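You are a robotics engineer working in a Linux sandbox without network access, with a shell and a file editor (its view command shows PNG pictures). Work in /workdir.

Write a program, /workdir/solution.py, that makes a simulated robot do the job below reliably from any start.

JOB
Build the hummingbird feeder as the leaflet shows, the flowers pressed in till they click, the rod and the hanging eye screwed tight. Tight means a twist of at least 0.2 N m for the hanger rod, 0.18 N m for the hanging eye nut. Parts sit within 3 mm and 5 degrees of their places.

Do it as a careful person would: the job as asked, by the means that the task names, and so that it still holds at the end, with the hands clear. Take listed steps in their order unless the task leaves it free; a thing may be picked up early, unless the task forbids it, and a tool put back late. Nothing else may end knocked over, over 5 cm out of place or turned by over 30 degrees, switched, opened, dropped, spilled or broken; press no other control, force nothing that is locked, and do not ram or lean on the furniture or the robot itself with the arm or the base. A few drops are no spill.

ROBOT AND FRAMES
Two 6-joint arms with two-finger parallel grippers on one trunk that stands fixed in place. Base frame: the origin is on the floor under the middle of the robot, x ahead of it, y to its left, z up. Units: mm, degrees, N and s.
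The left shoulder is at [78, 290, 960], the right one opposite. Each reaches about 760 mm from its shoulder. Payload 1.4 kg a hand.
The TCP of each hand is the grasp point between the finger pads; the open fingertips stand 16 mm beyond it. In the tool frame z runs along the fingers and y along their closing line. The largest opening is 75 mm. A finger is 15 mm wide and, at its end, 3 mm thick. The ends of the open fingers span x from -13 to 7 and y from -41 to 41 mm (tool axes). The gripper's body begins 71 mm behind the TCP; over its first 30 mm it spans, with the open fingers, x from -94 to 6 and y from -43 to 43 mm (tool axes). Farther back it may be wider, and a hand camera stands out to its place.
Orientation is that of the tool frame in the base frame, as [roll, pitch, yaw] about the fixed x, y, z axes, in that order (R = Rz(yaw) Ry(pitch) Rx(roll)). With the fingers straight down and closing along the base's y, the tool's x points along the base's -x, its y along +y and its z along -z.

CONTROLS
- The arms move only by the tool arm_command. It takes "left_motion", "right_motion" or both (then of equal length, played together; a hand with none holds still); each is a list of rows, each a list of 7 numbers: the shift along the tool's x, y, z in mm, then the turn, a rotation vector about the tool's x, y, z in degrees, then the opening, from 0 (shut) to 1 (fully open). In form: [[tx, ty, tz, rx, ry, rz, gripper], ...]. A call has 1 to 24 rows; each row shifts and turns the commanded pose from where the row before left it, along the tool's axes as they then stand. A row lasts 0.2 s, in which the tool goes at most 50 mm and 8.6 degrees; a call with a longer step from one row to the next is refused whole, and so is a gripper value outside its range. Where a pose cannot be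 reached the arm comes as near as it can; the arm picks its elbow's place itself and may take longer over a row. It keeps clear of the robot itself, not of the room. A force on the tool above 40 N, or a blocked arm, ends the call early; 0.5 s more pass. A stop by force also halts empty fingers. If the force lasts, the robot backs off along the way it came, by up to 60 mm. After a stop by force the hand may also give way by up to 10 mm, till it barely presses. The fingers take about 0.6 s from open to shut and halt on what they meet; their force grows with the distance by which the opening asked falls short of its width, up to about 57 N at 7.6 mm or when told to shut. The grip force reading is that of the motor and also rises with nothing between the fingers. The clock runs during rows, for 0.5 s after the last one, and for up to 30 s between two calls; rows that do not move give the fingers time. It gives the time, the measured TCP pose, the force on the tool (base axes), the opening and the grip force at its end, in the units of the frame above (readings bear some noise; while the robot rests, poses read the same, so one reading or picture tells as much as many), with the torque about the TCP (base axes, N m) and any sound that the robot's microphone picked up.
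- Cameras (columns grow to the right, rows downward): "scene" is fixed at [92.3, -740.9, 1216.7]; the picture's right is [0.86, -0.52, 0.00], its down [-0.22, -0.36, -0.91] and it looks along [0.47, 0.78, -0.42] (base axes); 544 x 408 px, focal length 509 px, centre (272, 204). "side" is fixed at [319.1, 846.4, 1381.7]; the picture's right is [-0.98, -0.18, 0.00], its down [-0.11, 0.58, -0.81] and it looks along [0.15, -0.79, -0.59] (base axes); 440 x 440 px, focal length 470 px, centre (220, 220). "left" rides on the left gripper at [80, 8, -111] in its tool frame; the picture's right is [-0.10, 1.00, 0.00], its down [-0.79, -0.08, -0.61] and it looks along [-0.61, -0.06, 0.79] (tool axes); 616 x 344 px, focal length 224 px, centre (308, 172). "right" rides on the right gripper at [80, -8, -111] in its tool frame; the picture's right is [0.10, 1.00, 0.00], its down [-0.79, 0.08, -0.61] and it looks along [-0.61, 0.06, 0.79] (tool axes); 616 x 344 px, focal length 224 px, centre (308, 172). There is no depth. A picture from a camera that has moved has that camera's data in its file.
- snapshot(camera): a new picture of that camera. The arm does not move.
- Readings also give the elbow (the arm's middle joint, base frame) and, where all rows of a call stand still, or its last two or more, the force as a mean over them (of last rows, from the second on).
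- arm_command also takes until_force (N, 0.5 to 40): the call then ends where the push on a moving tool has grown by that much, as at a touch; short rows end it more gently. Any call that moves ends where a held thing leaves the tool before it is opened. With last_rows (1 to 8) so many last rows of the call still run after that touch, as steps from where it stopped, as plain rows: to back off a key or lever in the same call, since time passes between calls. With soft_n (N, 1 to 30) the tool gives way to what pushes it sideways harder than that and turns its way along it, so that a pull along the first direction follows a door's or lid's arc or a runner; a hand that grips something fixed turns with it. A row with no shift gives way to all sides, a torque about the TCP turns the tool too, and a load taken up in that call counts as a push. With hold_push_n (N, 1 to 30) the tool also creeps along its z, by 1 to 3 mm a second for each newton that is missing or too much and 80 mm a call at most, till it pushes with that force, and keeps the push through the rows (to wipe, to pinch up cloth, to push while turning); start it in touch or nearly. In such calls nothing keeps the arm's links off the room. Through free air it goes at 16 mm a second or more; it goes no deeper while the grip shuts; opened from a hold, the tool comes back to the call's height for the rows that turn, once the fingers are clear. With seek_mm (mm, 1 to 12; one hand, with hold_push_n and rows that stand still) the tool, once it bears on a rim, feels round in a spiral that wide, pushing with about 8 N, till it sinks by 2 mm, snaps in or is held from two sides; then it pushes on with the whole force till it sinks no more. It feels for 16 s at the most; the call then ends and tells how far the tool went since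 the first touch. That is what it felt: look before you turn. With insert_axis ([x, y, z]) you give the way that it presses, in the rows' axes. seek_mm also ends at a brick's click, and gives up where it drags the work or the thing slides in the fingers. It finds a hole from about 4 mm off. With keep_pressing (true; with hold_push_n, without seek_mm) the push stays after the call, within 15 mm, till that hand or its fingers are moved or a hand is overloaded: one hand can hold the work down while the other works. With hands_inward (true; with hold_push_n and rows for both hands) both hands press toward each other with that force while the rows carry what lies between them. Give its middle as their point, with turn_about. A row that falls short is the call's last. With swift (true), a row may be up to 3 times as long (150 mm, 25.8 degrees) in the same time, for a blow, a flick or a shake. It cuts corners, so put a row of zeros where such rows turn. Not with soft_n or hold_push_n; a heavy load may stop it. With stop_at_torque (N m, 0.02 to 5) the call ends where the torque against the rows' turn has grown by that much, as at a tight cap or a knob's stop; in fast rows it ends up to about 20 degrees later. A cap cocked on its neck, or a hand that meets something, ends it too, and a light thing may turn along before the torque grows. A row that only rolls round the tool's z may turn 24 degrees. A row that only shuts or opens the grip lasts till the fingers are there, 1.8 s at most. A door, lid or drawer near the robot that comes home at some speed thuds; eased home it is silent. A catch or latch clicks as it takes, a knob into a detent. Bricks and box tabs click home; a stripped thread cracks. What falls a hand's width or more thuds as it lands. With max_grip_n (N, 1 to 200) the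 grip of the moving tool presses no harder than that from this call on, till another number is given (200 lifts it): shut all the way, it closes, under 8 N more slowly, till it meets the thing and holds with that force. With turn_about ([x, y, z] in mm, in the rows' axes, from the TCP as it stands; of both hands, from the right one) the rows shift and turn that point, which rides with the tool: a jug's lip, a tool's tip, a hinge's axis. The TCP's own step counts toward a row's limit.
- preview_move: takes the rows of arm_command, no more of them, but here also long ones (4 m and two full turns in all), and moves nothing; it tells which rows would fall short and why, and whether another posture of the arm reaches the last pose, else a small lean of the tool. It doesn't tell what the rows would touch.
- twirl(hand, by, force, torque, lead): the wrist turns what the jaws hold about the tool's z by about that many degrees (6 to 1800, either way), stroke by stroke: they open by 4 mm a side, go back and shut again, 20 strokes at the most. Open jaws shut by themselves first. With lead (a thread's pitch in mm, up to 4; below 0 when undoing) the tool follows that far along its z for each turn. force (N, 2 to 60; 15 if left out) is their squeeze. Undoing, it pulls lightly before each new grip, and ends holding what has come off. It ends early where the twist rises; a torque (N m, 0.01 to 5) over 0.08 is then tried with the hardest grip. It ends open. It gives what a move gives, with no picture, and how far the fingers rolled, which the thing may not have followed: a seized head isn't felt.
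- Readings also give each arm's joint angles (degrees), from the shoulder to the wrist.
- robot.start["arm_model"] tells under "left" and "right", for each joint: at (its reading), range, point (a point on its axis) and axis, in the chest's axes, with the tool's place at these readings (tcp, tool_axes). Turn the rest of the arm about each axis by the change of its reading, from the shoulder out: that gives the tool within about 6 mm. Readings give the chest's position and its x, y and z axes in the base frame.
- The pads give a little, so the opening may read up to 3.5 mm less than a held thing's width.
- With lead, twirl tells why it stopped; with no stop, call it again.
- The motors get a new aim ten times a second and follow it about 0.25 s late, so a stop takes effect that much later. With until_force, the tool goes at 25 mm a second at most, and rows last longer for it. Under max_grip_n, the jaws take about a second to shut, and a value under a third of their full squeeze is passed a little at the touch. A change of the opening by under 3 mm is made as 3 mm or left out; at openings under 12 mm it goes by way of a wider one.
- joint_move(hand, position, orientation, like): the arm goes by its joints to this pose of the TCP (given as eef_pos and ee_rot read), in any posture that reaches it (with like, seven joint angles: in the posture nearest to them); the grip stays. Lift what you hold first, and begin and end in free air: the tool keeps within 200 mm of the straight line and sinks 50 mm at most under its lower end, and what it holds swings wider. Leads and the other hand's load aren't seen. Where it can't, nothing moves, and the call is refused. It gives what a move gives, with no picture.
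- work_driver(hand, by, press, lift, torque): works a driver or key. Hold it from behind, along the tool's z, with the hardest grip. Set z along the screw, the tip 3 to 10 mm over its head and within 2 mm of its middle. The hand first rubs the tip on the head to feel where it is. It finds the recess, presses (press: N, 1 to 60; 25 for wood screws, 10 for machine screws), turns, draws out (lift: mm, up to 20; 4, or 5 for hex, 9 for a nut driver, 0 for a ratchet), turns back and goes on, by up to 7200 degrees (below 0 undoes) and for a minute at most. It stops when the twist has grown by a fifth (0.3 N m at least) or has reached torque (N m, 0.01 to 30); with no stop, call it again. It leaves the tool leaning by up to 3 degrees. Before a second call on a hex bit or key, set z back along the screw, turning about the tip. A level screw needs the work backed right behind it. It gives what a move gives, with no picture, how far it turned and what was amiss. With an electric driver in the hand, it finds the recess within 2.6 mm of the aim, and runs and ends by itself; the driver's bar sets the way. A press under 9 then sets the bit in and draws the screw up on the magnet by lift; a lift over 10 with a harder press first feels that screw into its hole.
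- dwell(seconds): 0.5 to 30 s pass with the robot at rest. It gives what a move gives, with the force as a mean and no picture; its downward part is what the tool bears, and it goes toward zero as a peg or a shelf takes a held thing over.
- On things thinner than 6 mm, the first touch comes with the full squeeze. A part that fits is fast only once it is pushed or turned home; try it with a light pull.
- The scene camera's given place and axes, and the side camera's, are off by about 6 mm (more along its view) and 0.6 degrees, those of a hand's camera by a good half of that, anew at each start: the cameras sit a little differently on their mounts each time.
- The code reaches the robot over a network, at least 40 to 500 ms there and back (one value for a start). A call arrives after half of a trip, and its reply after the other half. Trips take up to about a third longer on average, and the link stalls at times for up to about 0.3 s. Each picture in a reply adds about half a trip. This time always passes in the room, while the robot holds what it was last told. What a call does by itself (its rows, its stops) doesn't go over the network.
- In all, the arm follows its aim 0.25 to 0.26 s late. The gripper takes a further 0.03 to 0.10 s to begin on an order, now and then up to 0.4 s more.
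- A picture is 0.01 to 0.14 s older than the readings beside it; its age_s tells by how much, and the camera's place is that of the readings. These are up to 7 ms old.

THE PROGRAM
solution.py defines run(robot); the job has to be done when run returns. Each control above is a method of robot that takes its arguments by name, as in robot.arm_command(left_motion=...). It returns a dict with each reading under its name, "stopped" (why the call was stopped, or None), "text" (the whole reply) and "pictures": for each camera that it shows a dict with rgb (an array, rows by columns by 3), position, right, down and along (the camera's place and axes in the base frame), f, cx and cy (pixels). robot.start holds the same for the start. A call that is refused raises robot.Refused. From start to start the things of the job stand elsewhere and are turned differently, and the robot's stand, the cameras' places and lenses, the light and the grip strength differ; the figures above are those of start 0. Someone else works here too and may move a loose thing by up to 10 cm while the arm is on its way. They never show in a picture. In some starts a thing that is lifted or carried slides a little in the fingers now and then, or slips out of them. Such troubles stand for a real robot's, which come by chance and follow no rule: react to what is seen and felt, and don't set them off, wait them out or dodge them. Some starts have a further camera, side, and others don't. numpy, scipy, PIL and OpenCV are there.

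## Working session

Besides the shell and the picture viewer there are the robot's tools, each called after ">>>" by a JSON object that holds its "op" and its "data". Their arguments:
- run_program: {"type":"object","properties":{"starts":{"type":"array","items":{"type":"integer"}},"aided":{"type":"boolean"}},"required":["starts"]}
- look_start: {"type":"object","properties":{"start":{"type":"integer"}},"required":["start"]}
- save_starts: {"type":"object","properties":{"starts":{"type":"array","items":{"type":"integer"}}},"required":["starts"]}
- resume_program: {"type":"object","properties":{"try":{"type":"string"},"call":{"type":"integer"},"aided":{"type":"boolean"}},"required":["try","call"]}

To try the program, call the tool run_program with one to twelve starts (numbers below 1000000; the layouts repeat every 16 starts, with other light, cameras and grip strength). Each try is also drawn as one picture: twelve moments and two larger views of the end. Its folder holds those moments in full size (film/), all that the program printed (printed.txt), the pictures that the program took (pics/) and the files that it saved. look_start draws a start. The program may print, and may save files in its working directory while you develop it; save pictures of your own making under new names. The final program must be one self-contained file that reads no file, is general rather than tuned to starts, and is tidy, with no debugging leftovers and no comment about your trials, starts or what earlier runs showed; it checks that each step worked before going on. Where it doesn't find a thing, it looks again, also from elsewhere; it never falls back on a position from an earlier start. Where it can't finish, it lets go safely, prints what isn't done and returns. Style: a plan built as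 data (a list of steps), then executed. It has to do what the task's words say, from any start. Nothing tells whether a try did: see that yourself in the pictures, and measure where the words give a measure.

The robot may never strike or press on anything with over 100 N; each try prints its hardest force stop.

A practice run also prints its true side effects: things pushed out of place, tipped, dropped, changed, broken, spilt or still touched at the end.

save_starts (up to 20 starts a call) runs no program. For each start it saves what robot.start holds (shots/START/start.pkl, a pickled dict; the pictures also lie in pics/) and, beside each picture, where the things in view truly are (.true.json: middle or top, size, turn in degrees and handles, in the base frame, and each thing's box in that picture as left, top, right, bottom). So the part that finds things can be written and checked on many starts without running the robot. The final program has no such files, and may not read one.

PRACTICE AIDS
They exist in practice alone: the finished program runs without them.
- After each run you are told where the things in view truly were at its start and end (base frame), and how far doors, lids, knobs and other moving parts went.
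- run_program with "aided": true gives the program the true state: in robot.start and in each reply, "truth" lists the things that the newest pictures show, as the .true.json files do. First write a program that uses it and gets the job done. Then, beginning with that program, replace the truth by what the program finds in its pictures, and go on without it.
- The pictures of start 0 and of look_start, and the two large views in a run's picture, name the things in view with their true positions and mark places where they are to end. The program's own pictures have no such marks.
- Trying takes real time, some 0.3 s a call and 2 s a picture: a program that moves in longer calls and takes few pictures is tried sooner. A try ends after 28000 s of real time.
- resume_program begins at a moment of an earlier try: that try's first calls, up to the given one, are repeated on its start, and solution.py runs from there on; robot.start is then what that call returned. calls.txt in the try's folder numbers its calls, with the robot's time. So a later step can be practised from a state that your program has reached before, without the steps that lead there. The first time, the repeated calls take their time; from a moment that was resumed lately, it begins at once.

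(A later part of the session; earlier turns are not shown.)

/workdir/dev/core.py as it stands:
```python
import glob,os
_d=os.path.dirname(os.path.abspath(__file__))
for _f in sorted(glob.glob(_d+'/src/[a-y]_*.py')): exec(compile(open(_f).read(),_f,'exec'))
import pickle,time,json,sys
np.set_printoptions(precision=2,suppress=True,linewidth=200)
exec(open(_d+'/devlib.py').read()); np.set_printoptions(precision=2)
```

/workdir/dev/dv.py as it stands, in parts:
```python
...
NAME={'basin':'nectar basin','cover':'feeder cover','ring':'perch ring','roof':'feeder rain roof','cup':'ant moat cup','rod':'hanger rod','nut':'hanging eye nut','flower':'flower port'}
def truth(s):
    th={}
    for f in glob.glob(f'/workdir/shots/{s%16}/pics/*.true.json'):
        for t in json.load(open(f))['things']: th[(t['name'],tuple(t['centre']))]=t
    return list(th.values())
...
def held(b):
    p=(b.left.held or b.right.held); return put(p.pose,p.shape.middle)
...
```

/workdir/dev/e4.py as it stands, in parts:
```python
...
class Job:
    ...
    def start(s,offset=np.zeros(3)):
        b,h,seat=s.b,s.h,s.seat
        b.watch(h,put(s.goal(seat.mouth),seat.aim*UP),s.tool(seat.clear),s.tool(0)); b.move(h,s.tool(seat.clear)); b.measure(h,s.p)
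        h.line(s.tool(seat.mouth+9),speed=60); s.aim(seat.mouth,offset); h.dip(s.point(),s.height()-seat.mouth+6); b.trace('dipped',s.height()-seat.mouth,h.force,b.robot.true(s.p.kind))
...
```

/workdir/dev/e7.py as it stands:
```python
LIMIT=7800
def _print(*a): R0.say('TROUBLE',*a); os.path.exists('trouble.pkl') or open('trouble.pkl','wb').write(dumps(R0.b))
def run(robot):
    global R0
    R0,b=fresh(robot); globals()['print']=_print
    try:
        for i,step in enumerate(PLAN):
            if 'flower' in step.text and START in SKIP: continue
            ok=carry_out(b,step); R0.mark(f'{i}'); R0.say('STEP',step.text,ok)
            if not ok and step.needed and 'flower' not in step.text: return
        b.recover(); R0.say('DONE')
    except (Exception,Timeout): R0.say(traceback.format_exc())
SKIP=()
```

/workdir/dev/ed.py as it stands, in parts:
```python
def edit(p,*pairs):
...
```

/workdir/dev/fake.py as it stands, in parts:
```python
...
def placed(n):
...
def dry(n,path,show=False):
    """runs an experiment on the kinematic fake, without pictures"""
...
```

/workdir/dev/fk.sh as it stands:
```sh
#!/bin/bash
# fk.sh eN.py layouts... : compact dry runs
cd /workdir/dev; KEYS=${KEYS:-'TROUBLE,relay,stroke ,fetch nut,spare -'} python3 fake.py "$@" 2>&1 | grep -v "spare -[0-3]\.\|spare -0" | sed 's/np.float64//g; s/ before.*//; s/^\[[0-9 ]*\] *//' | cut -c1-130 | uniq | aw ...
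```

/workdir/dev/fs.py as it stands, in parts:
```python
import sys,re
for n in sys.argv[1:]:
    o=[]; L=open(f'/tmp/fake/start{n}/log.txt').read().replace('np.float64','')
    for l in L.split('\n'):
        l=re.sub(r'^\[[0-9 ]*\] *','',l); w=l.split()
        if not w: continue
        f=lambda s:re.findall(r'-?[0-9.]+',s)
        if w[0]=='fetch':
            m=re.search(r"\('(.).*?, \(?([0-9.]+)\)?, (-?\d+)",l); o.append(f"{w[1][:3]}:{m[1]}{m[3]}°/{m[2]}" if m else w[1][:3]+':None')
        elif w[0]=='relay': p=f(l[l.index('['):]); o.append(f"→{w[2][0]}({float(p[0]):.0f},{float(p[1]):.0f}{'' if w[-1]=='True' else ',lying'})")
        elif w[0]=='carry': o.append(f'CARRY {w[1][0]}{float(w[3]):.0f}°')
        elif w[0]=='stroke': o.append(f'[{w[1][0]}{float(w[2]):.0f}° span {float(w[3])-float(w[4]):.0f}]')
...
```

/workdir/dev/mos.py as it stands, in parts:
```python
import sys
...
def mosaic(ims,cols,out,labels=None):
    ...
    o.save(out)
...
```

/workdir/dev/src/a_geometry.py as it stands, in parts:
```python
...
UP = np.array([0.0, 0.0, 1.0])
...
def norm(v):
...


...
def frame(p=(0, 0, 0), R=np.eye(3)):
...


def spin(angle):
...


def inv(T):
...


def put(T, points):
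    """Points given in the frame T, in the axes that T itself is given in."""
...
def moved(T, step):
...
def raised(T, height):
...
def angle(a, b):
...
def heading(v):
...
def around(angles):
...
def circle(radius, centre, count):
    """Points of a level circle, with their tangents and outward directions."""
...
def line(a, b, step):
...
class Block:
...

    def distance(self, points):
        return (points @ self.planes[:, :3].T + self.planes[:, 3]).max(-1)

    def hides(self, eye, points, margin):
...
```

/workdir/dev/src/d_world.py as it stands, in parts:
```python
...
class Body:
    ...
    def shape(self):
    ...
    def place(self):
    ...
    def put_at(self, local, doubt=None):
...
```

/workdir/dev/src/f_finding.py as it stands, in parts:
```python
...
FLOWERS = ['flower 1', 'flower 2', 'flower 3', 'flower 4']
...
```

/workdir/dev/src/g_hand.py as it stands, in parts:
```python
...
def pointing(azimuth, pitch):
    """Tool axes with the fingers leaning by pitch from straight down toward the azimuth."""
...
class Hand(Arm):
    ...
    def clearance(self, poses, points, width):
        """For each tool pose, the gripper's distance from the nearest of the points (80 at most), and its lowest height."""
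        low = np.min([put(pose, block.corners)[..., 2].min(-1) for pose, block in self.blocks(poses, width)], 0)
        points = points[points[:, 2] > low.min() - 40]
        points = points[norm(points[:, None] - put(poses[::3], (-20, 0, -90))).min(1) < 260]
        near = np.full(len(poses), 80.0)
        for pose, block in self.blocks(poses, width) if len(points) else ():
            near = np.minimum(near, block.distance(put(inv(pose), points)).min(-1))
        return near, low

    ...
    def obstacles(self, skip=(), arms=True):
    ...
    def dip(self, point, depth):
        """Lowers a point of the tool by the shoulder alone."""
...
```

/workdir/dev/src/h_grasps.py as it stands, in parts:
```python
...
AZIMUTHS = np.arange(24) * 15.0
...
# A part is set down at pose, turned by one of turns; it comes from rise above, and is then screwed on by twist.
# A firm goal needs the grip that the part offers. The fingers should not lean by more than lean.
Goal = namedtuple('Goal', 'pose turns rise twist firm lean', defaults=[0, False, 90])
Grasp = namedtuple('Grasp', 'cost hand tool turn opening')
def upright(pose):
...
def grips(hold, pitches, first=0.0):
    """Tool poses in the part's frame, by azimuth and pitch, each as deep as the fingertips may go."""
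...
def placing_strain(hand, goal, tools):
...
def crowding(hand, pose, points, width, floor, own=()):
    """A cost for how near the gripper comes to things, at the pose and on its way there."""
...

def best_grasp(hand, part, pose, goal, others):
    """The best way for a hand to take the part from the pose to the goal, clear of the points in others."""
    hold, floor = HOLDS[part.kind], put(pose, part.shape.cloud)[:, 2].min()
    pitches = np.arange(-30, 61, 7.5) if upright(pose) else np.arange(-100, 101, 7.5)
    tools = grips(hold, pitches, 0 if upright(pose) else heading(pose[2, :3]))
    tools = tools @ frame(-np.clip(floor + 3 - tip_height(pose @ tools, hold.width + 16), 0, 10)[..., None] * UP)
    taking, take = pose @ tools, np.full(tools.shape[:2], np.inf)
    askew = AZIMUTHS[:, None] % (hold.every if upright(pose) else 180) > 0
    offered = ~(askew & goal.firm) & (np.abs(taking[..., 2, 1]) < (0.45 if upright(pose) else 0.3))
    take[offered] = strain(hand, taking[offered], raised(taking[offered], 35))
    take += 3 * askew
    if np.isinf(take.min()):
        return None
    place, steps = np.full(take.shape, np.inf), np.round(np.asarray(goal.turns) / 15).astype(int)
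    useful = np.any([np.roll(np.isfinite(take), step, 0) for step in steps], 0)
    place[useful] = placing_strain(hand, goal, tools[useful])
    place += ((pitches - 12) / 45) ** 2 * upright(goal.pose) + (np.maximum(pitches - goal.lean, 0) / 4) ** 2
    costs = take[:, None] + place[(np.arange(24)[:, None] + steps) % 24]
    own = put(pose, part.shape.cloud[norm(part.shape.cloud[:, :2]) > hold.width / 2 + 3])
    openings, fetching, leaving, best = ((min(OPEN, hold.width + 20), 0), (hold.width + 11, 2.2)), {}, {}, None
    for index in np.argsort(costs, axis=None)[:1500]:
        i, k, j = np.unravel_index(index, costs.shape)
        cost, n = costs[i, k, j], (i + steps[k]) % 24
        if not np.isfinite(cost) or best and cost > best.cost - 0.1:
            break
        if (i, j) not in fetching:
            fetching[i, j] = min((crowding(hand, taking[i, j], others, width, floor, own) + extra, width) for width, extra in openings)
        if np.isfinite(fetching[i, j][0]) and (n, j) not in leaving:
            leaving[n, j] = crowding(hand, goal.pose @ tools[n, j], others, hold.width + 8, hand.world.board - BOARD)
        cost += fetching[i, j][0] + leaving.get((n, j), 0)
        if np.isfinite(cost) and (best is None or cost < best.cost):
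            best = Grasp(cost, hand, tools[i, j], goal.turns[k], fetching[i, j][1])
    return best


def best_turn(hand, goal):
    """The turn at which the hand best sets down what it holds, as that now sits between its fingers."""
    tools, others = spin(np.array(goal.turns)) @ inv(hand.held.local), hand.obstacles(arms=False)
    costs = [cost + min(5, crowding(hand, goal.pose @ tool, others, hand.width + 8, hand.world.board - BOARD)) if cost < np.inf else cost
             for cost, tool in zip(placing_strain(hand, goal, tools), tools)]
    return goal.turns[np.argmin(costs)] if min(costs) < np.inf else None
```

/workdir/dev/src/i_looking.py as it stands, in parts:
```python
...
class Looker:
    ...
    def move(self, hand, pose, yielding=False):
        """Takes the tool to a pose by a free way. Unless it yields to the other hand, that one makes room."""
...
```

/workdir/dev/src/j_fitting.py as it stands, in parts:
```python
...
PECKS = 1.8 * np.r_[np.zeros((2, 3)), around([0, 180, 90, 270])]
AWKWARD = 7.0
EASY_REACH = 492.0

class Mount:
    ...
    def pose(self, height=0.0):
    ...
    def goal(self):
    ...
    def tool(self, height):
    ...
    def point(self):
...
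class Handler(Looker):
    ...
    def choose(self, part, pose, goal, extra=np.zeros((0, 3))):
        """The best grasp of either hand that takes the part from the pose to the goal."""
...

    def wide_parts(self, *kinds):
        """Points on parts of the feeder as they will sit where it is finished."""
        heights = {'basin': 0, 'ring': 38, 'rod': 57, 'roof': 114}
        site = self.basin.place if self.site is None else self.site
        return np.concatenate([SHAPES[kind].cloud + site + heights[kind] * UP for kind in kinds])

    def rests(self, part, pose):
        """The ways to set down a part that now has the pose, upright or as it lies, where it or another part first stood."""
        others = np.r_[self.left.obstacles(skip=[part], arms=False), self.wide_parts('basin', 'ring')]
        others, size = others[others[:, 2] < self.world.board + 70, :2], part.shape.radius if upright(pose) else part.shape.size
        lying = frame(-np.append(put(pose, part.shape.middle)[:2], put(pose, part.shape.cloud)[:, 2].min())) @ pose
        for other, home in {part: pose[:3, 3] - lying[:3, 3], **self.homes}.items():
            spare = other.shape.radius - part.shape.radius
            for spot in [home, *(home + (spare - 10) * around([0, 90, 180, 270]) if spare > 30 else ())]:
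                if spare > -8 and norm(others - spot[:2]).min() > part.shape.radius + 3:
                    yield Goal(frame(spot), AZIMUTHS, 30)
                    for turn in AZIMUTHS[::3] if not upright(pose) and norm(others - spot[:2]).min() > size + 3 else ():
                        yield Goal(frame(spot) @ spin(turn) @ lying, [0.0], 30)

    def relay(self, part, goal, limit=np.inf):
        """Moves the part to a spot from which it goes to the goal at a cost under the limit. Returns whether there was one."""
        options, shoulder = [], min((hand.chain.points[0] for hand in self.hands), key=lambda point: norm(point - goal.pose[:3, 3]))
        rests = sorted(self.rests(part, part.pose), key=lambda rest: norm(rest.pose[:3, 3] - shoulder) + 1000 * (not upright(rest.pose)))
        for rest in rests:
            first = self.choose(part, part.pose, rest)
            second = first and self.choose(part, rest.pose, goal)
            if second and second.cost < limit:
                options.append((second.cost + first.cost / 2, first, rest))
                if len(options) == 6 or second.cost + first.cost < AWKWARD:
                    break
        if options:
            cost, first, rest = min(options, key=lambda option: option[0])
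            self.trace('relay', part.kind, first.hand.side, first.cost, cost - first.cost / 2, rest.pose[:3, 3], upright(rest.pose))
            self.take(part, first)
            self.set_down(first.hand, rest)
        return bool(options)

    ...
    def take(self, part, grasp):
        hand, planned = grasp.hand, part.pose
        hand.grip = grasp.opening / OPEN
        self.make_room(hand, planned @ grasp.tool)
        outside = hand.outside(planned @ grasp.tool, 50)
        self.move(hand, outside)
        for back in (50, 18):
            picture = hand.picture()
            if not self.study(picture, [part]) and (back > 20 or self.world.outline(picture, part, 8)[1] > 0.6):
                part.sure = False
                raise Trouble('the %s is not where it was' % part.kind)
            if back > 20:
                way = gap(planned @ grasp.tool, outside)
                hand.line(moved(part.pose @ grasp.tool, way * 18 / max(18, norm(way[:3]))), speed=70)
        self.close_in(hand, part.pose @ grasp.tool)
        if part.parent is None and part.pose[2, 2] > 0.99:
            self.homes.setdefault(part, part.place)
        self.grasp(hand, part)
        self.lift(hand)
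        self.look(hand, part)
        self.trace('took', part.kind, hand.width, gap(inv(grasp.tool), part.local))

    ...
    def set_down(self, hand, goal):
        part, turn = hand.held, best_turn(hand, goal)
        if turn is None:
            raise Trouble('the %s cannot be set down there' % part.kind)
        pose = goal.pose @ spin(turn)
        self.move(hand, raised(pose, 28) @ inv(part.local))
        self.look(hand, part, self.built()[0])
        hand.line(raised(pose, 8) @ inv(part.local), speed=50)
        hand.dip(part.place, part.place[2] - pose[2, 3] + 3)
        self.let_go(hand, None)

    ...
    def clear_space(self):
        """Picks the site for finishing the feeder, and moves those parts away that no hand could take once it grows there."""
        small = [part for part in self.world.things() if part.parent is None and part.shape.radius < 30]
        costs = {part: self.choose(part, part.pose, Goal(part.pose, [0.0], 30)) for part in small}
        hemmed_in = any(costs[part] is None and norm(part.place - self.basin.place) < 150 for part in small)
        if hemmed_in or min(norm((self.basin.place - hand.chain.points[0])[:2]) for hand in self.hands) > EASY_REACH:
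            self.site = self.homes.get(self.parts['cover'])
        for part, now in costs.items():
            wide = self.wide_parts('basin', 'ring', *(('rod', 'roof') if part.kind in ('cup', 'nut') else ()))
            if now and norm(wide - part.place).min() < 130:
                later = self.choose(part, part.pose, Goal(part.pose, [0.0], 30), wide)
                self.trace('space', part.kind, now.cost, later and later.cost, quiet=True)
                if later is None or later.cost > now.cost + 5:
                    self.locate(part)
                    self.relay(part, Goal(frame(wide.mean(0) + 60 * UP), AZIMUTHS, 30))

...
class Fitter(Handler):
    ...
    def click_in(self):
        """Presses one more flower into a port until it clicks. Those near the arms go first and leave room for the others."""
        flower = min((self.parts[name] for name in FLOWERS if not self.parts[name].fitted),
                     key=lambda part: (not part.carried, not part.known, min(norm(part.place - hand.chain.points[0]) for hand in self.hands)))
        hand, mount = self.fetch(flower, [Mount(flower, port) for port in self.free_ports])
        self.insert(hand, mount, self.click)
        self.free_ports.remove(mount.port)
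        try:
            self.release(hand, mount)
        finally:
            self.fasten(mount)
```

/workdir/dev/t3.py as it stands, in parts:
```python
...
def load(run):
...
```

```bash
cd /workdir/dev; python3 - <<'E'
from ed import edit
edit('h_grasps.py',
("""The fingers should not lean by more than lean.
Goal = namedtuple('Goal', 'pose turns rise twist firm lean', defaults=[0, False, 90])""",
"""The fingers should not lean by more than lean; to spare them
# that, the part may be left tilted by as much as it rights itself.
Goal = namedtuple('Goal', 'pose turns rise twist firm lean rights', defaults=[0, False, 90, 0])"""),
("""    place[useful] = placing_strain(hand, goal, tools[useful])
""","""    placed = grips(hold, pitches - np.clip(pitches, -goal.rights, goal.rights)) if goal.rights else tools
    place[useful] = placing_strain(hand, goal, placed[useful])
"""),
("leaving[n, j] = crowding(hand, goal.pose @ tools[n, j]","leaving[n, j] = crowding(hand, goal.pose @ placed[n, j]"),
("def best_turn(hand, goal):",'''def righted(hand, goal):
    """The held part's pose in the tool once it has righted itself."""
    local = hand.held.local
    pitch = np.degrees(np.arctan2(local[0, 2], -local[2, 2]))
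    return moved(local, np.r_[np.zeros(4), np.clip(pitch, -goal.rights, goal.rights), 0])


def best_turn(hand, goal):'''),
("spin(np.array(goal.turns)) @ inv(hand.held.local)","spin(np.array(goal.turns)) @ inv(righted(hand, goal))"))
edit('j_fitting.py',
("AWKWARD = 7.0","AWKWARD = 6.0"),
("if spare > -8 and","if spare > -14 and"),
("""                    yield Goal(frame(spot), AZIMUTHS, 30)
""","""                    yield Goal(frame(spot), AZIMUTHS, 30, rights=20 * (part.kind == 'nut' and not upright(pose)))
"""),
("""        self.move(hand, raised(pose, 28) @ inv(part.local))""","""        self.move(hand, raised(pose, 28) @ inv(righted(hand, goal)))"""),
("""        hand.line(raised(pose, 8) @ inv(part.local), speed=50)
        hand.dip(part.place, part.place[2] - pose[2, 3] + 3)
""","""        part.put_at(righted(hand, goal))
        hand.line(raised(pose, 8) @ inv(part.local), speed=50)
        hand.dip(part.place, part.place[2] - pose[2, 3] + 3)
"""))
E
cat > /tmp/a.py <<'E'
import sys; sys.argv=['x','e7.py']
from fake import *
import cProfile,pstats
for p in (40,-40):
    T=frame(R=pointing(30,p)); local=inv(T); pitch=np.degrees(np.arctan2(local[0,2],-local[2,2])); l2=moved(local,np.r_[0,0,0,0,np.clip(pitch,-20,20),0]); print(p,pitch,angle(l2[:3,2],-UP))
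pr=cProfile.Profile(); pr.enable(); dry(4,'e7.py'); pr.disable(); pstats.Stats(pr).sort_stats('cumtime').print_stats(32)
E
python3 - < /tmp/a.py 2>&1 | cut -c1-150 | head -50; python3 fs.py 4
```

```text
40 -40.0 20.000000000314866
-40 40.0 20.000000000314866
         11750617 function calls (11741736 primitive calls) in 108.707 seconds

   Ordered by: cumulative time
   List reduced from 567 to 32 due to restriction <32>

   ncalls  tottime  percall  cumtime  percall filename:lineno(function)
        1    0.000    0.000  108.708  108.708 /workdir/dev/fake.py:31(dry)
        1    0.000    0.000  108.579  108.579 <string>:3(run)
       16    0.000    0.000  108.490    6.781 /workdir/dev/src/l_plan.py:23(carry_out)
       10    0.001    0.000   86.920    8.692 /workdir/dev/src/j_fitting.py:117(fetch)
     3917    2.466    0.001   79.581    0.020 /workdir/dev/src/g_hand.py:127(clearance)
    31707   22.797    0.001   59.280    0.002 /workdir/dev/src/a_geometry.py:141(distance)
        5    0.001    0.000   57.792   11.558 /workdir/dev/src/j_fitting.py:99(relay)
    70/65    0.003    0.000   49.118    0.756 /workdir/dev/src/i_looking.py:135(move)
       94    0.028    0.000   46.832    0.498 /workdir/dev/src/g_hand.py:164(route)
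      367    0.733    0.002   46.485    0.127 /workdir/dev/src/g_hand.py:151(room_along)
      153    0.006    0.000   43.004    0.281 /workdir/dev/src/j_fitting.py:74(choose)
      306    0.209    0.001   42.856    0.140 /workdir/dev/src/h_grasps.py:64(best_grasp)
        2    0.000    0.000   41.512   20.756 /workdir/dev/src/k_screwing.py:64(screw_on)
   377779   39.429    0.000   39.429    0.000 {method 'reduce' of 'numpy.ufunc' objects}
        5    0.000    0.000   36.943    7.389 /workdir/dev/src/j_fitting.py:196(set_down)
    97576    0.207    0.000   36.882    0.000 {method 'max' of 'numpy.ndarray' objects}
        4    0.000    0.000   33.633    8.408 /workdir/dev/src/j_fitting.py:347(fit)
     2541    0.093    0.000   32.027    0.013 /workdir/dev/src/h_grasps.py:55(crowding)
        2    0.001    0.000   29.865   14.933 /workdir/dev/src/g_hand.py:182(detour)
        4    0.000    0.000   23.838    5.960 /workdir/dev/src/j_fitting.py:355(click_in)
     5105    1.496    0.000   18.438    0.004 /workdir/dev/src/e_arm.py:44(solve)
     2035    0.071    0.000   16.414    0.008 /workdir/dev/src/e_arm.py:120(solve)
     1943    0.056    0.000   16.380    0.008 /workdir/dev/src/g_hand.py:201(reach)
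4034/2918    0.025    0.000   15.801    0.005 {built-in method builtins.min}
     1659    0.007    0.000   15.310    0.009 /workdir/dev/src/h_grasps.py:91(<genexpr>)
   105190   13.964    0.000   14.102    0.000 /workdir/dev/src/a_geometry.py:64(put)
      514    0.048    0.000   11.969    0.023 /workdir/dev/src/h_grasps.py:36(strain)
       10    0.001    0.000   10.967    1.097 /workdir/dev/src/j_fitting.py:277(insert)
    29066    0.562    0.000    8.432    0.000 /workdir/dev/src/a_geometry.py:70(gap)
    32136    2.541    0.000    8.317    0.000 /workdir/dev/src/a_geometry.py:39(turn_of)
    29129    0.489    0.000    6.734    0.000 /workdir/dev/src/e_arm.py:35(jacobian)


4 cov:l0°/0.1 rin:l15°/3.1 flo:l0°/1.2 flo:l0°/1.3 flo:l0°/1.7 flo:l30°/7.3 →l(377,278) flo:l8°/1.3 rod:r53°/63.7 →r(377,278) rod:l15°/0.4 [l8° span 225] max32N roo:l30°/3.6 cup:l38°/12.5 →l(377,278) cup:l15°/0.5 nut:r88°/279.4 →r(354,-32,lying) nut:r58°/85.9 →r(377,278) spare-8.71 nut:l15°/1.5 [l8° span 150] max35N 929s
```

```bash
cd /workdir/dev; grep -n "\.distance(" src/*.py; python3 - <<'E'
from ed import edit
edit('a_geometry.py',
("""    def distance(self, points):
        return (points @ self.planes[:, :3].T + self.planes[:, 3]).max(-1)
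""","""    def distance(self, poses, points):
        \"\"\"For each pose of the block, how far it is from the nearest of the points.\"\"\"
        planes = (self.planes @ inv(poses)).astype(np.float32)
        return (planes @ np.c_[points, np.ones(len(points))].T.astype(np.float32)).max(-2).min(-1)
"""))
edit('g_hand.py',("block.distance(put(inv(pose), points)).min(-1))","block.distance(pose, points))"))
E
(time KEYS=xxx ./fk.sh e7.py 0 3 7 1 2 5) 2>&1 | tail -10; python3 fs.py 0 3 7 1 2 5
```

```text
src/g_hand.py:134:            near = np.minimum(near, block.distance(put(inv(pose), points)).min(-1))
; == 0 863s cpu 28; 
; == 3 902s cpu 34; 
; == 7 953s cpu 59; 
; == 1 847s cpu 43; 
; == 2 840s cpu 36; 
; == 5 871s cpu 47; 

real	2m15.421s
user	4m0.659s
sys	0m6.690s
0 cov:l30°/1.7 rin:r38°/5.5 CARRY l30° flo:l0°/1.2 flo:l0°/1.2 flo:l0°/1.3 flo:l30°/8.6 →l(397,155) flo:l0°/1.4 rod:None →r(397,155) rod:l8°/0.1 [l8° span 225] max37N roo:l23°/1.8 cup:l15°/0.3 nut:None →r(397,155) nut:l15°/1.2 [l8° span 225] max38N 863s
3 cov:l8°/0.1 rin:r23°/3.8 flo:l18°/3.0 flo:l8°/1.5 flo:l8°/1.6 flo:l53°/67.6 →l(490,320) flo:l15°/1.7 rod:r30°/6.6 →r(468,200) rod:l15°/0.4 [l8° span 225] max29N roo:l38°/5.5 cup:r38°/12.4 →r(380,-62) cup:l23°/0.9 nut:r58°/86.1 →r(380,-62) nut:l23°/2.0 [l22° span 135] max22N 902s
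7 cov:l8°/0.1 →l(381,358) →l(410,391,lying) rin:r23°/3.9 flo:l28°/4.2 flo:l23°/2.9 flo:r23°/4.9 flo:None →l(454,358) flo:l0°/1.5 rod:r30°/8.6 →r(382,131) rod:l15°/0.4 [l8° span 225] max29N roo:l38°/5.5 cup:l23°/0.8 nut:r65°/123.7 →r(474,-115) nut:l30°/6.6 →l(368,358) nut:l23°/1.9 [l22° span 135] max23N 953s
1 cov:l0°/0.1 rin:l8°/3.1 flo:l0°/1.2 flo:l8°/1.4 flo:l23°/2.5 flo:l30°/7.4 →l(312,304) flo:l0°/1.4 rod:l38°/19.0 →l(312,304) rod:l8°/0.1 [l0° span 225] max38N roo:l30°/2.6 cup:l30°/3.2 nut:None →r(350,40) nut:l15°/1.2 [l0° span 225] max39N 847s
2 cov:l0°/0.1 rin:l38°/5.5 flo:l15°/1.8 flo:l0°/1.8 flo:l23°/2.7 flo:l30°/7.6 →l(354,240) flo:l8°/1.6 rod:l60°/97.3 →r(354,240) rod:l8°/0.2 [l8° span 225] max33N roo:l30°/2.6 cup:l15°/0.4 nut:None →l(406,481) nut:l15°/1.3 [l8° span 180] max36N 840s
5 cov:l0°/0.1 rin:l23°/4.6 flo:l0°/1.2 flo:l30°/9.0 →l(332,316) flo:l0°/1.2 flo:l8°/1.5 flo:l23°/2.6 rod:l38°/18.6 →l(332,316) rod:l8°/0.1 [l8° span 225] max39N roo:l23°/1.8 cup:l15°/1.0 nut:None →r(450,-152,lying) nut:r58°/85.8 →r(471,-19) nut:l15°/1.2 [l8° span 225] max41N 871s
```

```bash
cd /workdir/dev; rm -f /tmp/c.png; cat > /tmp/a.py <<'E'
from dv import *
ims=[];lab=[]
for n in range(16):
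    st=pickle.load(open(f'/workdir/shots/{n}/start.pkl','rb'))
    X,Y=np.meshgrid(np.arange(790,270,-2.),np.arange(620,-480,-2.),indexing='ij'); P=np.stack([X,Y,0*X+744],-1)
    best=np.zeros(X.shape); out=np.zeros(X.shape+(3,),np.uint8)
    for k,d in st['pictures'].items():
        if k in('left','right'): continue
        V=P-d['position']; z=V@d['along']; u=d['cx']+d['f']*(V@d['right'])/z; v=d['cy']+d['f']*(V@d['down'])/z
        ok=(u>0)&(v>0)&(u<d['rgb'].shape[1]-1)&(v<d['rgb'].shape[0]-1); im=cv2.remap(d['rgb'],u.astype('f'),v.astype('f'),cv2.INTER_LINEAR)
        w=ok*(2 if k=='side' else 1)*(im.sum(-1)>120); m=w>best; out[m]=im[m]; best=np.maximum(best,w)
    out=(255*(out/255)**.7).astype(np.uint8).copy()
    for t in truth(n):
        if t['name']==NAME['flower']: cv2.circle(out,(int((620-t['centre'][1])/2),int((790-t['centre'][0])/2)),8,(0,255,255),1)
    ims.append(Image.fromarray(out)); lab.append(str(n))
mosaic(ims[:12],3,'/tmp/c.png',lab)
E
python3 - < /tmp/a.py
```

```text
(no output)
```

View /tmp/c.png

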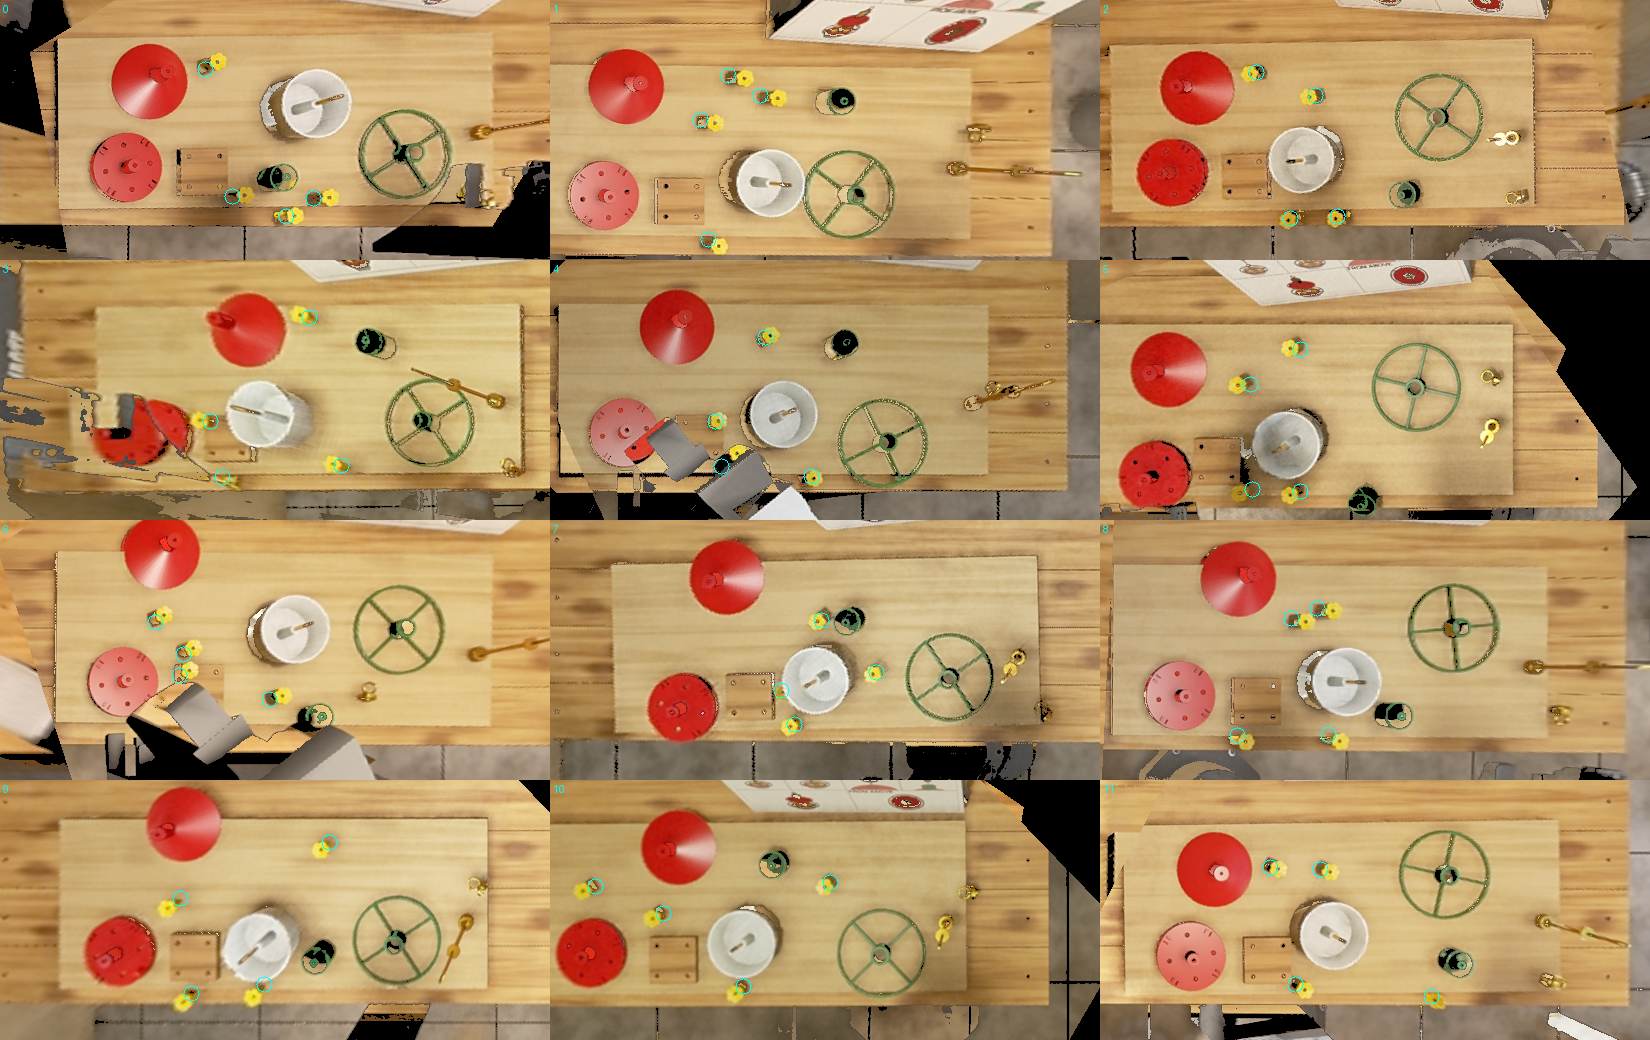

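```bash
cd /workdir/dev; python3 - <<'E'
from ed import edit
edit('j_fitting.py',
("    def rests(self","    def relay(self",'''    def rests(self, part, pose):
        """The ways to set down a part that has the pose, upright or as it lies: where it is, or where a wide part first stood."""
        others = np.r_[self.left.obstacles(skip=[part], arms=False), self.wide_parts('basin', 'ring')]
        others = others[others[:, 2] < self.world.board + 70, :2]
        own = np.append(put(pose, part.shape.middle)[:2], put(pose, part.shape.cloud)[:, 2].min())
        spots = [own]
        for other, home in self.homes.items():
            spare = min(other.shape.radius - part.shape.radius - 10, 0.55 * other.shape.radius)
            ways = around([heading(hand.chain.points[0] - home) for hand in self.hands] + [0, 90, 270])
            spots += [home, *home + spare * ways] if spare > 15 else [home] if spare > -18 else []
        for spot in spots:
            free = norm(others - spot[:2]).min() - 3
            if free > part.shape.radius:
                yield Goal(frame(spot), AZIMUTHS, 30, rights=20 * (part.kind == 'nut' and not upright(pose)))
            for turn in AZIMUTHS[::3] if free > part.shape.size and not upright(pose) else ():
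                yield Goal(frame(spot) @ spin(turn) @ frame(-own) @ pose, [0.0], 30)

'''),
("if part.parent is None and part.pose[2, 2] > 0.99:","if part.parent is None and part.pose[2, 2] > 0.999 and part.shape.radius > 50:"))
E
(time KEYS=xxx ./fk.sh e7.py 0 1 2 3 4 5 6 7 8 9 10 11 12 13 14 15) 2>&1 | tail -20 | tr '\n' ' '; echo; python3 fs.py 0 1 2 3 4 5 6 7 8 9 10 11 12 13 14 15
```

```text
; == 0 859s cpu 25;  ; == 1 842s cpu 32;  ; == 2 837s cpu 28;  ; == 3 897s cpu 39;  ; == 4 915s cpu 36;  ; == 5 866s cpu 37;  ; == 6 822s cpu 25;  ; == 7 917s cpu 47;  ; == 8 848s cpu 42;  ; == 9 1018s cpu 61;  ; == 10 858s cpu 36;  ; == 11 866s cpu 49;  ; == 12 926s cpu 55;  ; == 13 967s cpu 47;  ; == 14 904s cpu 41;  ; == 15 903s cpu 64;   real	5m56.900s user	10m55.023s sys	0m11.434s 
0 cov:l30°/1.7 rin:r38°/5.5 CARRY l30° flo:l0°/1.2 flo:l0°/1.2 flo:l0°/1.3 flo:l30°/8.6 →l(537,51) flo:l23°/2.5 rod:None →r(537,51) rod:l23°/0.8 [l8° span 225] max37N roo:l23°/1.8 cup:l15°/0.3 nut:None →r(537,51) nut:l15°/1.5 [l8° span 225] max38N 859s
1 cov:l0°/0.1 rin:l8°/3.1 flo:l0°/1.2 flo:l8°/1.4 flo:l23°/2.5 flo:l30°/7.4 →l(378,505) flo:l0°/1.3 rod:l38°/19.1 →l(378,505) rod:l8°/0.1 [l0° span 225] max38N roo:l30°/2.6 cup:l30°/3.2 nut:None →r(412,-7) nut:l15°/1.2 [l0° span 225] max39N 842s
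2 cov:l0°/0.1 rin:l38°/5.5 flo:l15°/1.8 flo:l0°/1.8 flo:l23°/2.7 flo:l30°/7.6 →l(416,465) flo:l0°/1.4 rod:l60°/97.3 →l(450,518) rod:l8°/0.2 [l8° span 225] max33N roo:l30°/2.6 cup:l15°/0.4 nut:None →l(416,465) nut:l15°/1.2 [l8° span 180] max36N 837s
3 cov:l8°/0.1 rin:r23°/3.8 flo:l18°/3.0 flo:l8°/1.5 flo:l8°/1.6 flo:l53°/67.6 →l(428,288) flo:l15°/1.7 rod:r30°/6.6 →r(428,288) rod:l15°/0.4 [l8° span 225] max29N roo:l38°/5.5 cup:r38°/12.4 nut:r58°/86.1 →r(468,-183) nut:l38°/18.9 →l(411,318) nut:l23°/2.0 [l22° span 135] max22N 897s
4 cov:l0°/0.1 rin:l15°/3.1 flo:l0°/1.2 flo:l0°/1.3 flo:l0°/1.7 flo:l30°/7.3 →l(414,455) flo:l8°/1.3 rod:r53°/63.7 →l(448,507) rod:l15°/0.3 [l8° span 225] max32N roo:l30°/3.6 cup:l38°/12.5 →l(420,458) cup:l15°/0.4 nut:r88°/279.4 →r(378,-59,lying) nut:r58°/85.8 →r(396,-14) nut:l15°/1.3 [l8° span 150] max35N 915s
5 cov:l0°/0.1 rin:l23°/4.6 flo:l0°/1.2 flo:l30°/9.0 →l(329,474) flo:l0°/1.2 flo:l8°/1.5 flo:l23°/2.6 rod:l38°/18.6 →l(329,474) rod:l8°/0.1 [l8° span 225] max39N roo:l23°/1.8 cup:l15°/1.0 nut:None →r(484,-25,lying) nut:r58°/85.9 →r(494,7) nut:l15°/1.2 [l8° span 225] max41N 866s
6 cov:l23°/0.9 rin:r38°/5.6 CARRY l22° flo:l0°/1.6 flo:l0°/1.2 flo:l0°/1.3 flo:l15°/2.0 rod:None →r(523,83) rod:l15°/0.5 [l0° span 225] max35N roo:l45°/15.3 cup:l15°/0.3 nut:None →r(523,83) nut:l15°/1.2 [l8° span 218] max37N 822s
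7 cov:l8°/0.1 →l(382,353) →l(447,349,lying) rin:r23°/3.9 flo:l23°/2.9 flo:l28°/4.3 flo:r23°/4.9 flo:None →l(449,358) flo:l0°/1.5 rod:r30°/8.6 [l8° span 225] max29N roo:l38°/5.5 cup:l23°/0.8 nut:r65°/122.6 →r(474,-130) nut:l30°/6.6 →l(375,352) nut:l23°/1.8 [l22° span 135] max23N 917s
8 cov:l0°/0.1 rin:l45°/8.6 flo:l0°/1.2 flo:l8°/3.0 flo:l23°/2.6 flo:l23°/2.7 rod:r53°/63.8 →l(448,507) rod:l15°/0.3 [l8° span 225] max32N roo:l38°/5.5 cup:l15°/2.7 spare-4.92 nut:None →r(541,-89) nut:l38°/18.8 →l(414,455) nut:l15°/1.3 [l15° span 158] max31N 848s
9 cov:l8°/0.1 rin:r30°/5.0 flo:l0°/1.2 flo:l23°/3.5 flo:l8°/1.6 flo:r45°/38.5 →r(445,-141) flo:l30°/7.5 →l(420,367) flo:l0°/1.5 rod:r38°/17.7 →r(445,-141) rod:l30°/7.6 →l(420,367) rod:l15°/0.4 [l8° span 225] max29N roo:l45°/15.4 →l(456,374) roo:l23°/1.8 cup:l15°/4.6 spare-10.72 nut:None →r(439,-122,lying) nut:r58°/87.1 →r(476,-129) nut:l30°/6.7 →l(420,367) nut:l23°/1.9 [l22° span 128] max23N 1018s
10 cov:l0°/0.1 →l(424,512) rin:l15°/3.3 flo:l38°/20.6 →l(451,565) flo:l8°/1.3 flo:l8°/1.3 flo:l23°/3.1 flo:l23°/5.2 rod:l53°/63.5 →l(451,565) rod:l15°/0.3 [l0° span 225] max33N roo:l30°/3.2 cup:l15°/0.3 nut:None →r(409,-72) nut:l15°/1.3 [l8° span 188] max36N 858s
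11 cov:l8°/0.1 rin:l45°/8.3 flo:l8°/1.4 flo:l18°/3.0 flo:l23°/2.3 flo:l23°/4.0 rod:r53°/65.8 →l(441,408) rod:l15°/0.3 [l8° span 225] max31N roo:l23°/1.8 cup:l15°/0.5 nut:None →r(396,-260) nut:l45°/38.4 →l(406,432) nut:l15°/1.6 [l15° span 150] max30N 866s
12 cov:l0°/0.1 rin:l23°/3.7 flo:l23°/4.1 flo:l0°/1.3 flo:l15°/2.2 flo:l30°/7.6 →l(417,464) flo:l0°/1.5 rod:l53°/63.6 →l(417,464) rod:l8°/0.3 [l8° span 225] max33N roo:l53°/33.2 →l(459,-70) roo:l23°/1.8 cup:l38°/12.7 →l(423,467) cup:l15°/0.3 nut:None →l(421,445,lying) spare-4.95 nut:l58°/87.3 →l(412,464) nut:l15°/1.2 [l8° span 172] max36N 926s
13 cov:l8°/0.2 rin:r30°/4.9 flo:l0°/1.7 flo:r23°/2.4 flo:l30°/8.5 →l(372,338) spare-4.41 flo:l0°/1.5 flo:l38°/21.5 →l(409,306) flo:l23°/2.3 rod:r38°/20.3 →r(391,310) rod:l15°/0.6 [l15° span 172] max26N roo:l30°/2.9 cup:l23°/0.9 nut:None →r(428,-179) nut:l30°/7.0 →l(372,338) nut:l23°/1.9 [l22° span 120] max22N 967s
14 cov:l15°/0.4 rin:r15°/3.3 CARRY l15° flo:l0°/1.2 flo:l0°/1.2 flo:l30°/7.8 →l(440,4) flo:l8°/1.6 flo:l38°/20.6 →l(440,4) flo:l8°/1.6 rod:None →r(440,4) rod:l15°/0.3 [l8° span 225] max38N roo:l38°/6.5 cup:l38°/13.3 →r(446,-1) cup:l15°/0.3 nut:None →r(439,-38) nut:l15°/1.1 [l8° span 225] max39N 904s
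15 cov:l8°/0.1 rin:l23°/4.0 flo:l23°/2.5 flo:l23°/3.0 flo:l30°/8.3 →l(405,487) flo:l0°/1.4 flo:l30°/8.3 →l(405,487) flo:l8°/1.5 rod:l53°/63.5 →l(405,487) rod:l15°/0.3 [l8° span 225] max30N roo:l38°/8.8 →l(438,505) roo:l23°/1.8 cup:l23°/1.3 nut:l80°/224.2 [l22° span 142] max23N 903s
```

```bash
cd /workdir/dev; cat > /tmp/a.py <<'E'
from fake import *
F,b=placed(15); nut=b.parts['nut']; print(nut.pose.round(2), b.world.board, put(nut.pose,nut.shape.cloud)[:,2].min())
b.homes={b.parts['cover']:b.parts['cover'].place,b.parts['ring']:b.parts['ring'].place}; b.parts['cover'].known=b.parts['ring'].known=b.parts['cup'].known=False
for p in FLOWERS: b.parts[p].known=False
goal=Goal(raised(b.basin.pose,185),AZIMUTHS,32,60,True,22)
for r in list(b.rests(nut,nut.pose))[:30]:
    f=b.choose(nut,nut.pose,r); s=b.choose(nut,r.pose,goal)
    print(r.pose[:3,3].round(),upright(r.pose),round(heading(r.pose[:3,2])),f and (f.hand.side,round(f.cost,1),round(angle(f.tool[:3,2],-UP))),s and (s.hand.side,round(s.cost,1),round(angle(s.tool[:3,2],-UP))))
E
python3 - < /tmp/a.py
```

```text
[[  0.34  -0.35  -0.87 371.03]
 [ -0.94  -0.13  -0.32 -87.8 ]
 [  0.     0.93  -0.37 750.32]
 [  0.     0.     0.     1.  ]] 744.0 733.9416192843423
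[354. -94. 734.] True 0 None ('left', np.float64(0.9), 23)
[371. -88. 750.] False -160 ('right', np.float64(0.3), 100) ('left', np.float64(221.8), 80)
[362. -78. 750.] False -115 ('right', np.float64(0.3), 100) None
[348. -77. 750.] False -70 None ('right', np.float64(222.0), 80)
[338. -86. 750.] False -25 None ('right', np.float64(278.7), 88)
[ 337. -100.  750.] False 20 ('left', np.float64(2.1), 100) ('right', np.float64(279.7), 88)
[ 346. -110.  750.] False 65 ('left', np.float64(1.0), 100) ('left', np.float64(222.7), 80)
[ 360. -111.  750.] False 110 ('left', np.float64(0.7), 100) None
[ 370. -102.  750.] False 155 ('right', np.float64(0.6), 100) None
[438. 505. 744.] True 0 None ('left', np.float64(0.9), 23)
[455. 511. 760.] False -160 ('left', np.float64(0.7), 100) None
[446. 521. 760.] False -115 ('left', np.float64(0.8), 100) None
[432. 522. 760.] False -70 ('left', np.float64(1.3), 100) ('left', np.float64(219.9), 80)
[422. 513. 760.] False -25 ('left', np.float64(3.3), 95) None
[421. 499. 760.] False 20 None None
[430. 489. 760.] False 65 ('left', np.float64(5.3), 95) None
[444. 488. 760.] False 110 ('left', np.float64(1.5), 100) ('left', np.float64(219.7), 80)
[454. 497. 760.] False 155 ('left', np.float64(1.0), 100) ('left', np.float64(223.9), 80)
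[405. 487. 744.] True 0 None ('left', np.float64(0.9), 23)
[422. 494. 760.] False -160 ('left', np.float64(0.7), 100) None
[413. 504. 760.] False -115 ('left', np.float64(0.8), 100) None
[399. 504. 760.] False -70 ('left', np.float64(1.3), 100) ('left', np.float64(219.9), 80)
[389. 495. 760.] False -25 ('left', np.float64(2.6), 88) ('left', np.float64(222.7), 80)
[388. 481. 760.] False 20 ('left', np.float64(3.7), 95) None
[398. 471. 760.] False 65 ('left', np.float64(3.0), 95) ('left', np.float64(280.9), 88)
[412. 470. 760.] False 110 ('left', np.float64(1.5), 100) ('left', np.float64(219.6), 80)
[422. 480. 760.] False 155 ('left', np.float64(1.0), 100) ('left', np.float64(223.1), 80)
[422. 471. 744.] True 0 None ('left', np.float64(0.9), 23)
[439. 478. 760.] False -160 ('left', np.float64(0.7), 100) None
[430. 488. 760.] False -115 ('left', np.float64(0.8), 100) None
```

```bash
cd /workdir/dev; python3 - <<'E'
from ed import edit
edit('h_grasps.py',
("def best_grasp(",'''def spared(pitch, goal):
    """By how much a part that rights itself is left tilted, so that the gripper stays clear of the table."""
    return np.clip(pitch - np.clip(pitch, -30, 40), -goal.rights, goal.rights)


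def best_grasp('''),
("placed = grips(hold, pitches - np.clip(pitches, -goal.rights, goal.rights)) if","placed = grips(hold, pitches - spared(pitches, goal)) if"),
("""    costs = take[:, None] + place""","""    place += (spared(pitches, goal) / 20) ** 2
    costs = take[:, None] + place"""),
("""    pitch = np.degrees(np.arctan2(local[0, 2], -local[2, 2]))
    return moved(local, np.r_[np.zeros(4), np.clip(pitch, -goal.rights, goal.rights), 0])""",
"""    return moved(local, np.eye(6)[4] * -spared(heading(-local[[2, 0], 2]), goal))"""))
edit('j_fitting.py',("rights=20 *","rights=40 *"),("EASY_REACH = 492.0","EASY_REACH = 455.0"),
("""        if hemmed_in or min(norm((self.basin.place - hand.chain.points[0])[:2]) for hand in self.hands) > EASY_REACH:
            self.site = self.homes.get(self.parts['cover'])
""","""        home = self.homes.get(self.parts['cover'], self.basin.place)
        if hemmed_in or self.stretch(self.basin.place) > max(EASY_REACH, self.stretch(home) + 25):
            self.site = home
"""),
("    def wide_parts(",'''    def stretch(self, point):
        """How far the nearer arm has to reach out for the point."""
        return min(norm((point - hand.chain.points[0])[:2]) for hand in self.hands)

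    def wide_parts('''),
("min(norm(part.place - hand.chain.points[0]) for hand in self.hands)))","self.stretch(part.place)))"))
E
python3 - <<'E'
from dv import *
print([(n,round(t['tilt'])) for n in range(16) for t in truth(n) if t['name']==NAME['nut']])
E
(time KEYS=xxx ./fk.sh e7.py 3 7 9 13 15 4 5 12) 2>&1 | tail -12 | tr '\n' ' '; echo; python3 fs.py 3 7 9 13 15 4 5 12
```

```text
[(0, 90), (1, 90), (2, 90), (3, 90), (4, 90), (5, 90), (6, 90), (7, 90), (8, 90), (9, 90), (10, 90), (11, 90), (12, 90), (13, 90), (14, 90), (15, 112)]
; == 3 890s cpu 34;  ; == 7 864s cpu 35;  ; == 9 887s cpu 35;  ; == 13 889s cpu 33;  ; == 15 885s cpu 40;  ; == 4 889s cpu 43;  ; == 5 839s cpu 43;  ; == 12 925s cpu 59;   real	2m53.565s user	5m19.986s sys	0m3.341s 
3 cov:l8°/0.1 rin:r23°/3.8 CARRY l8° flo:l18°/2.6 flo:l8°/1.4 flo:l0°/1.3 flo:l53°/68.0 →r(475,98) flo:l0°/1.3 rod:None →r(444,80) rod:l8°/0.1 [l8° span 225] max38N roo:l38°/5.4 cup:None →r(451,77) cup:l15°/0.3 nut:r88°/283.8 →r(444,80) nut:l15°/1.2 [l8° span 225] max39N 890s
7 cov:l8°/0.1 →l(451,167,lying) rin:r23°/3.9 CARRY l8° flo:l0°/1.2 flo:l28°/4.1 flo:l23°/2.6 flo:l23°/5.5 rod:None →r(447,90) rod:l8°/0.1 [l8° span 225] max42N roo:l38°/5.3 cup:l30°/3.2 nut:None →r(447,90) nut:l8°/1.1 [l8° span 225] max42N 864s
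9 cov:l8°/0.1 rin:r30°/5.0 CARRY l8° flo:l0°/1.2 flo:l0°/1.2 flo:l8°/1.5 flo:l53°/65.8 →r(455,91) flo:l0°/1.4 rod:None →r(455,91) rod:l8°/0.1 [l0° span 225] max36N roo:l45°/15.2 →l(476,-176) roo:l38°/5.6 cup:l15°/0.3 nut:None →r(455,91) nut:l15°/1.2 [l8° span 218] max38N 887s
13 cov:l8°/0.2 rin:r30°/4.9 CARRY l8° flo:l0°/1.2 flo:l23°/3.6 flo:l30°/8.9 →r(467,100) flo:l0°/1.3 flo:l38°/20.0 →l(467,100) flo:l0°/1.4 rod:None →r(467,100) rod:l8°/0.1 [l8° span 225] max43N roo:l30°/2.8 cup:l15°/0.3 nut:None →r(472,62) nut:l8°/1.0 [l8° span 225] max42N 889s
15 cov:l8°/0.1 rin:l23°/4.0 CARRY l8° flo:l0°/1.2 flo:l23°/2.9 flo:l30°/7.6 →l(483,239) flo:l0°/1.3 flo:l30°/8.2 →l(483,239) flo:l0°/1.5 rod:l53°/63.3 →l(483,239) rod:l15°/0.3 [l8° span 225] max33N roo:l38°/8.8 →l(493,-49) roo:l23°/1.7 cup:l15°/0.4 nut:l80°/224.1 →l(518,199) nut:l15°/1.3 [l8° span 195] max35N 885s
4 cov:l0°/0.1 rin:l15°/3.1 flo:l0°/1.2 flo:l0°/1.3 flo:l0°/1.7 flo:l30°/7.3 →l(414,455) flo:l8°/1.3 rod:r53°/63.7 →l(448,507) rod:l15°/0.3 [l8° span 225] max32N roo:l30°/3.6 cup:l38°/12.5 →l(420,458) cup:l15°/0.4 nut:r88°/279.4 →r(430,-46) nut:l15°/1.3 [l8° span 150] max35N 889s
5 cov:l0°/0.1 rin:l23°/4.6 flo:l0°/1.2 flo:l30°/9.0 →l(329,474) flo:l0°/1.2 flo:l8°/1.5 flo:l23°/2.6 rod:l38°/18.6 →l(329,474) rod:l8°/0.1 [l8° span 225] max39N roo:l23°/1.8 cup:l15°/1.0 nut:None →r(494,7) nut:l15°/1.2 [l8° span 225] max41N 839s
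12 cov:l0°/0.1 rin:l23°/3.7 flo:l23°/4.1 flo:l0°/1.3 flo:l15°/2.2 flo:l30°/7.6 →l(417,464) flo:l0°/1.5 rod:l53°/63.6 →l(417,464) rod:l8°/0.3 [l8° span 225] max33N roo:l53°/33.2 →l(459,-70) roo:l23°/1.8 cup:l38°/12.7 →l(423,467) cup:l15°/0.3 nut:None →l(421,445,lying) spare-4.95 nut:l58°/87.3 →l(451,517) nut:l15°/1.2 [l8° span 172] max36N 925s
```

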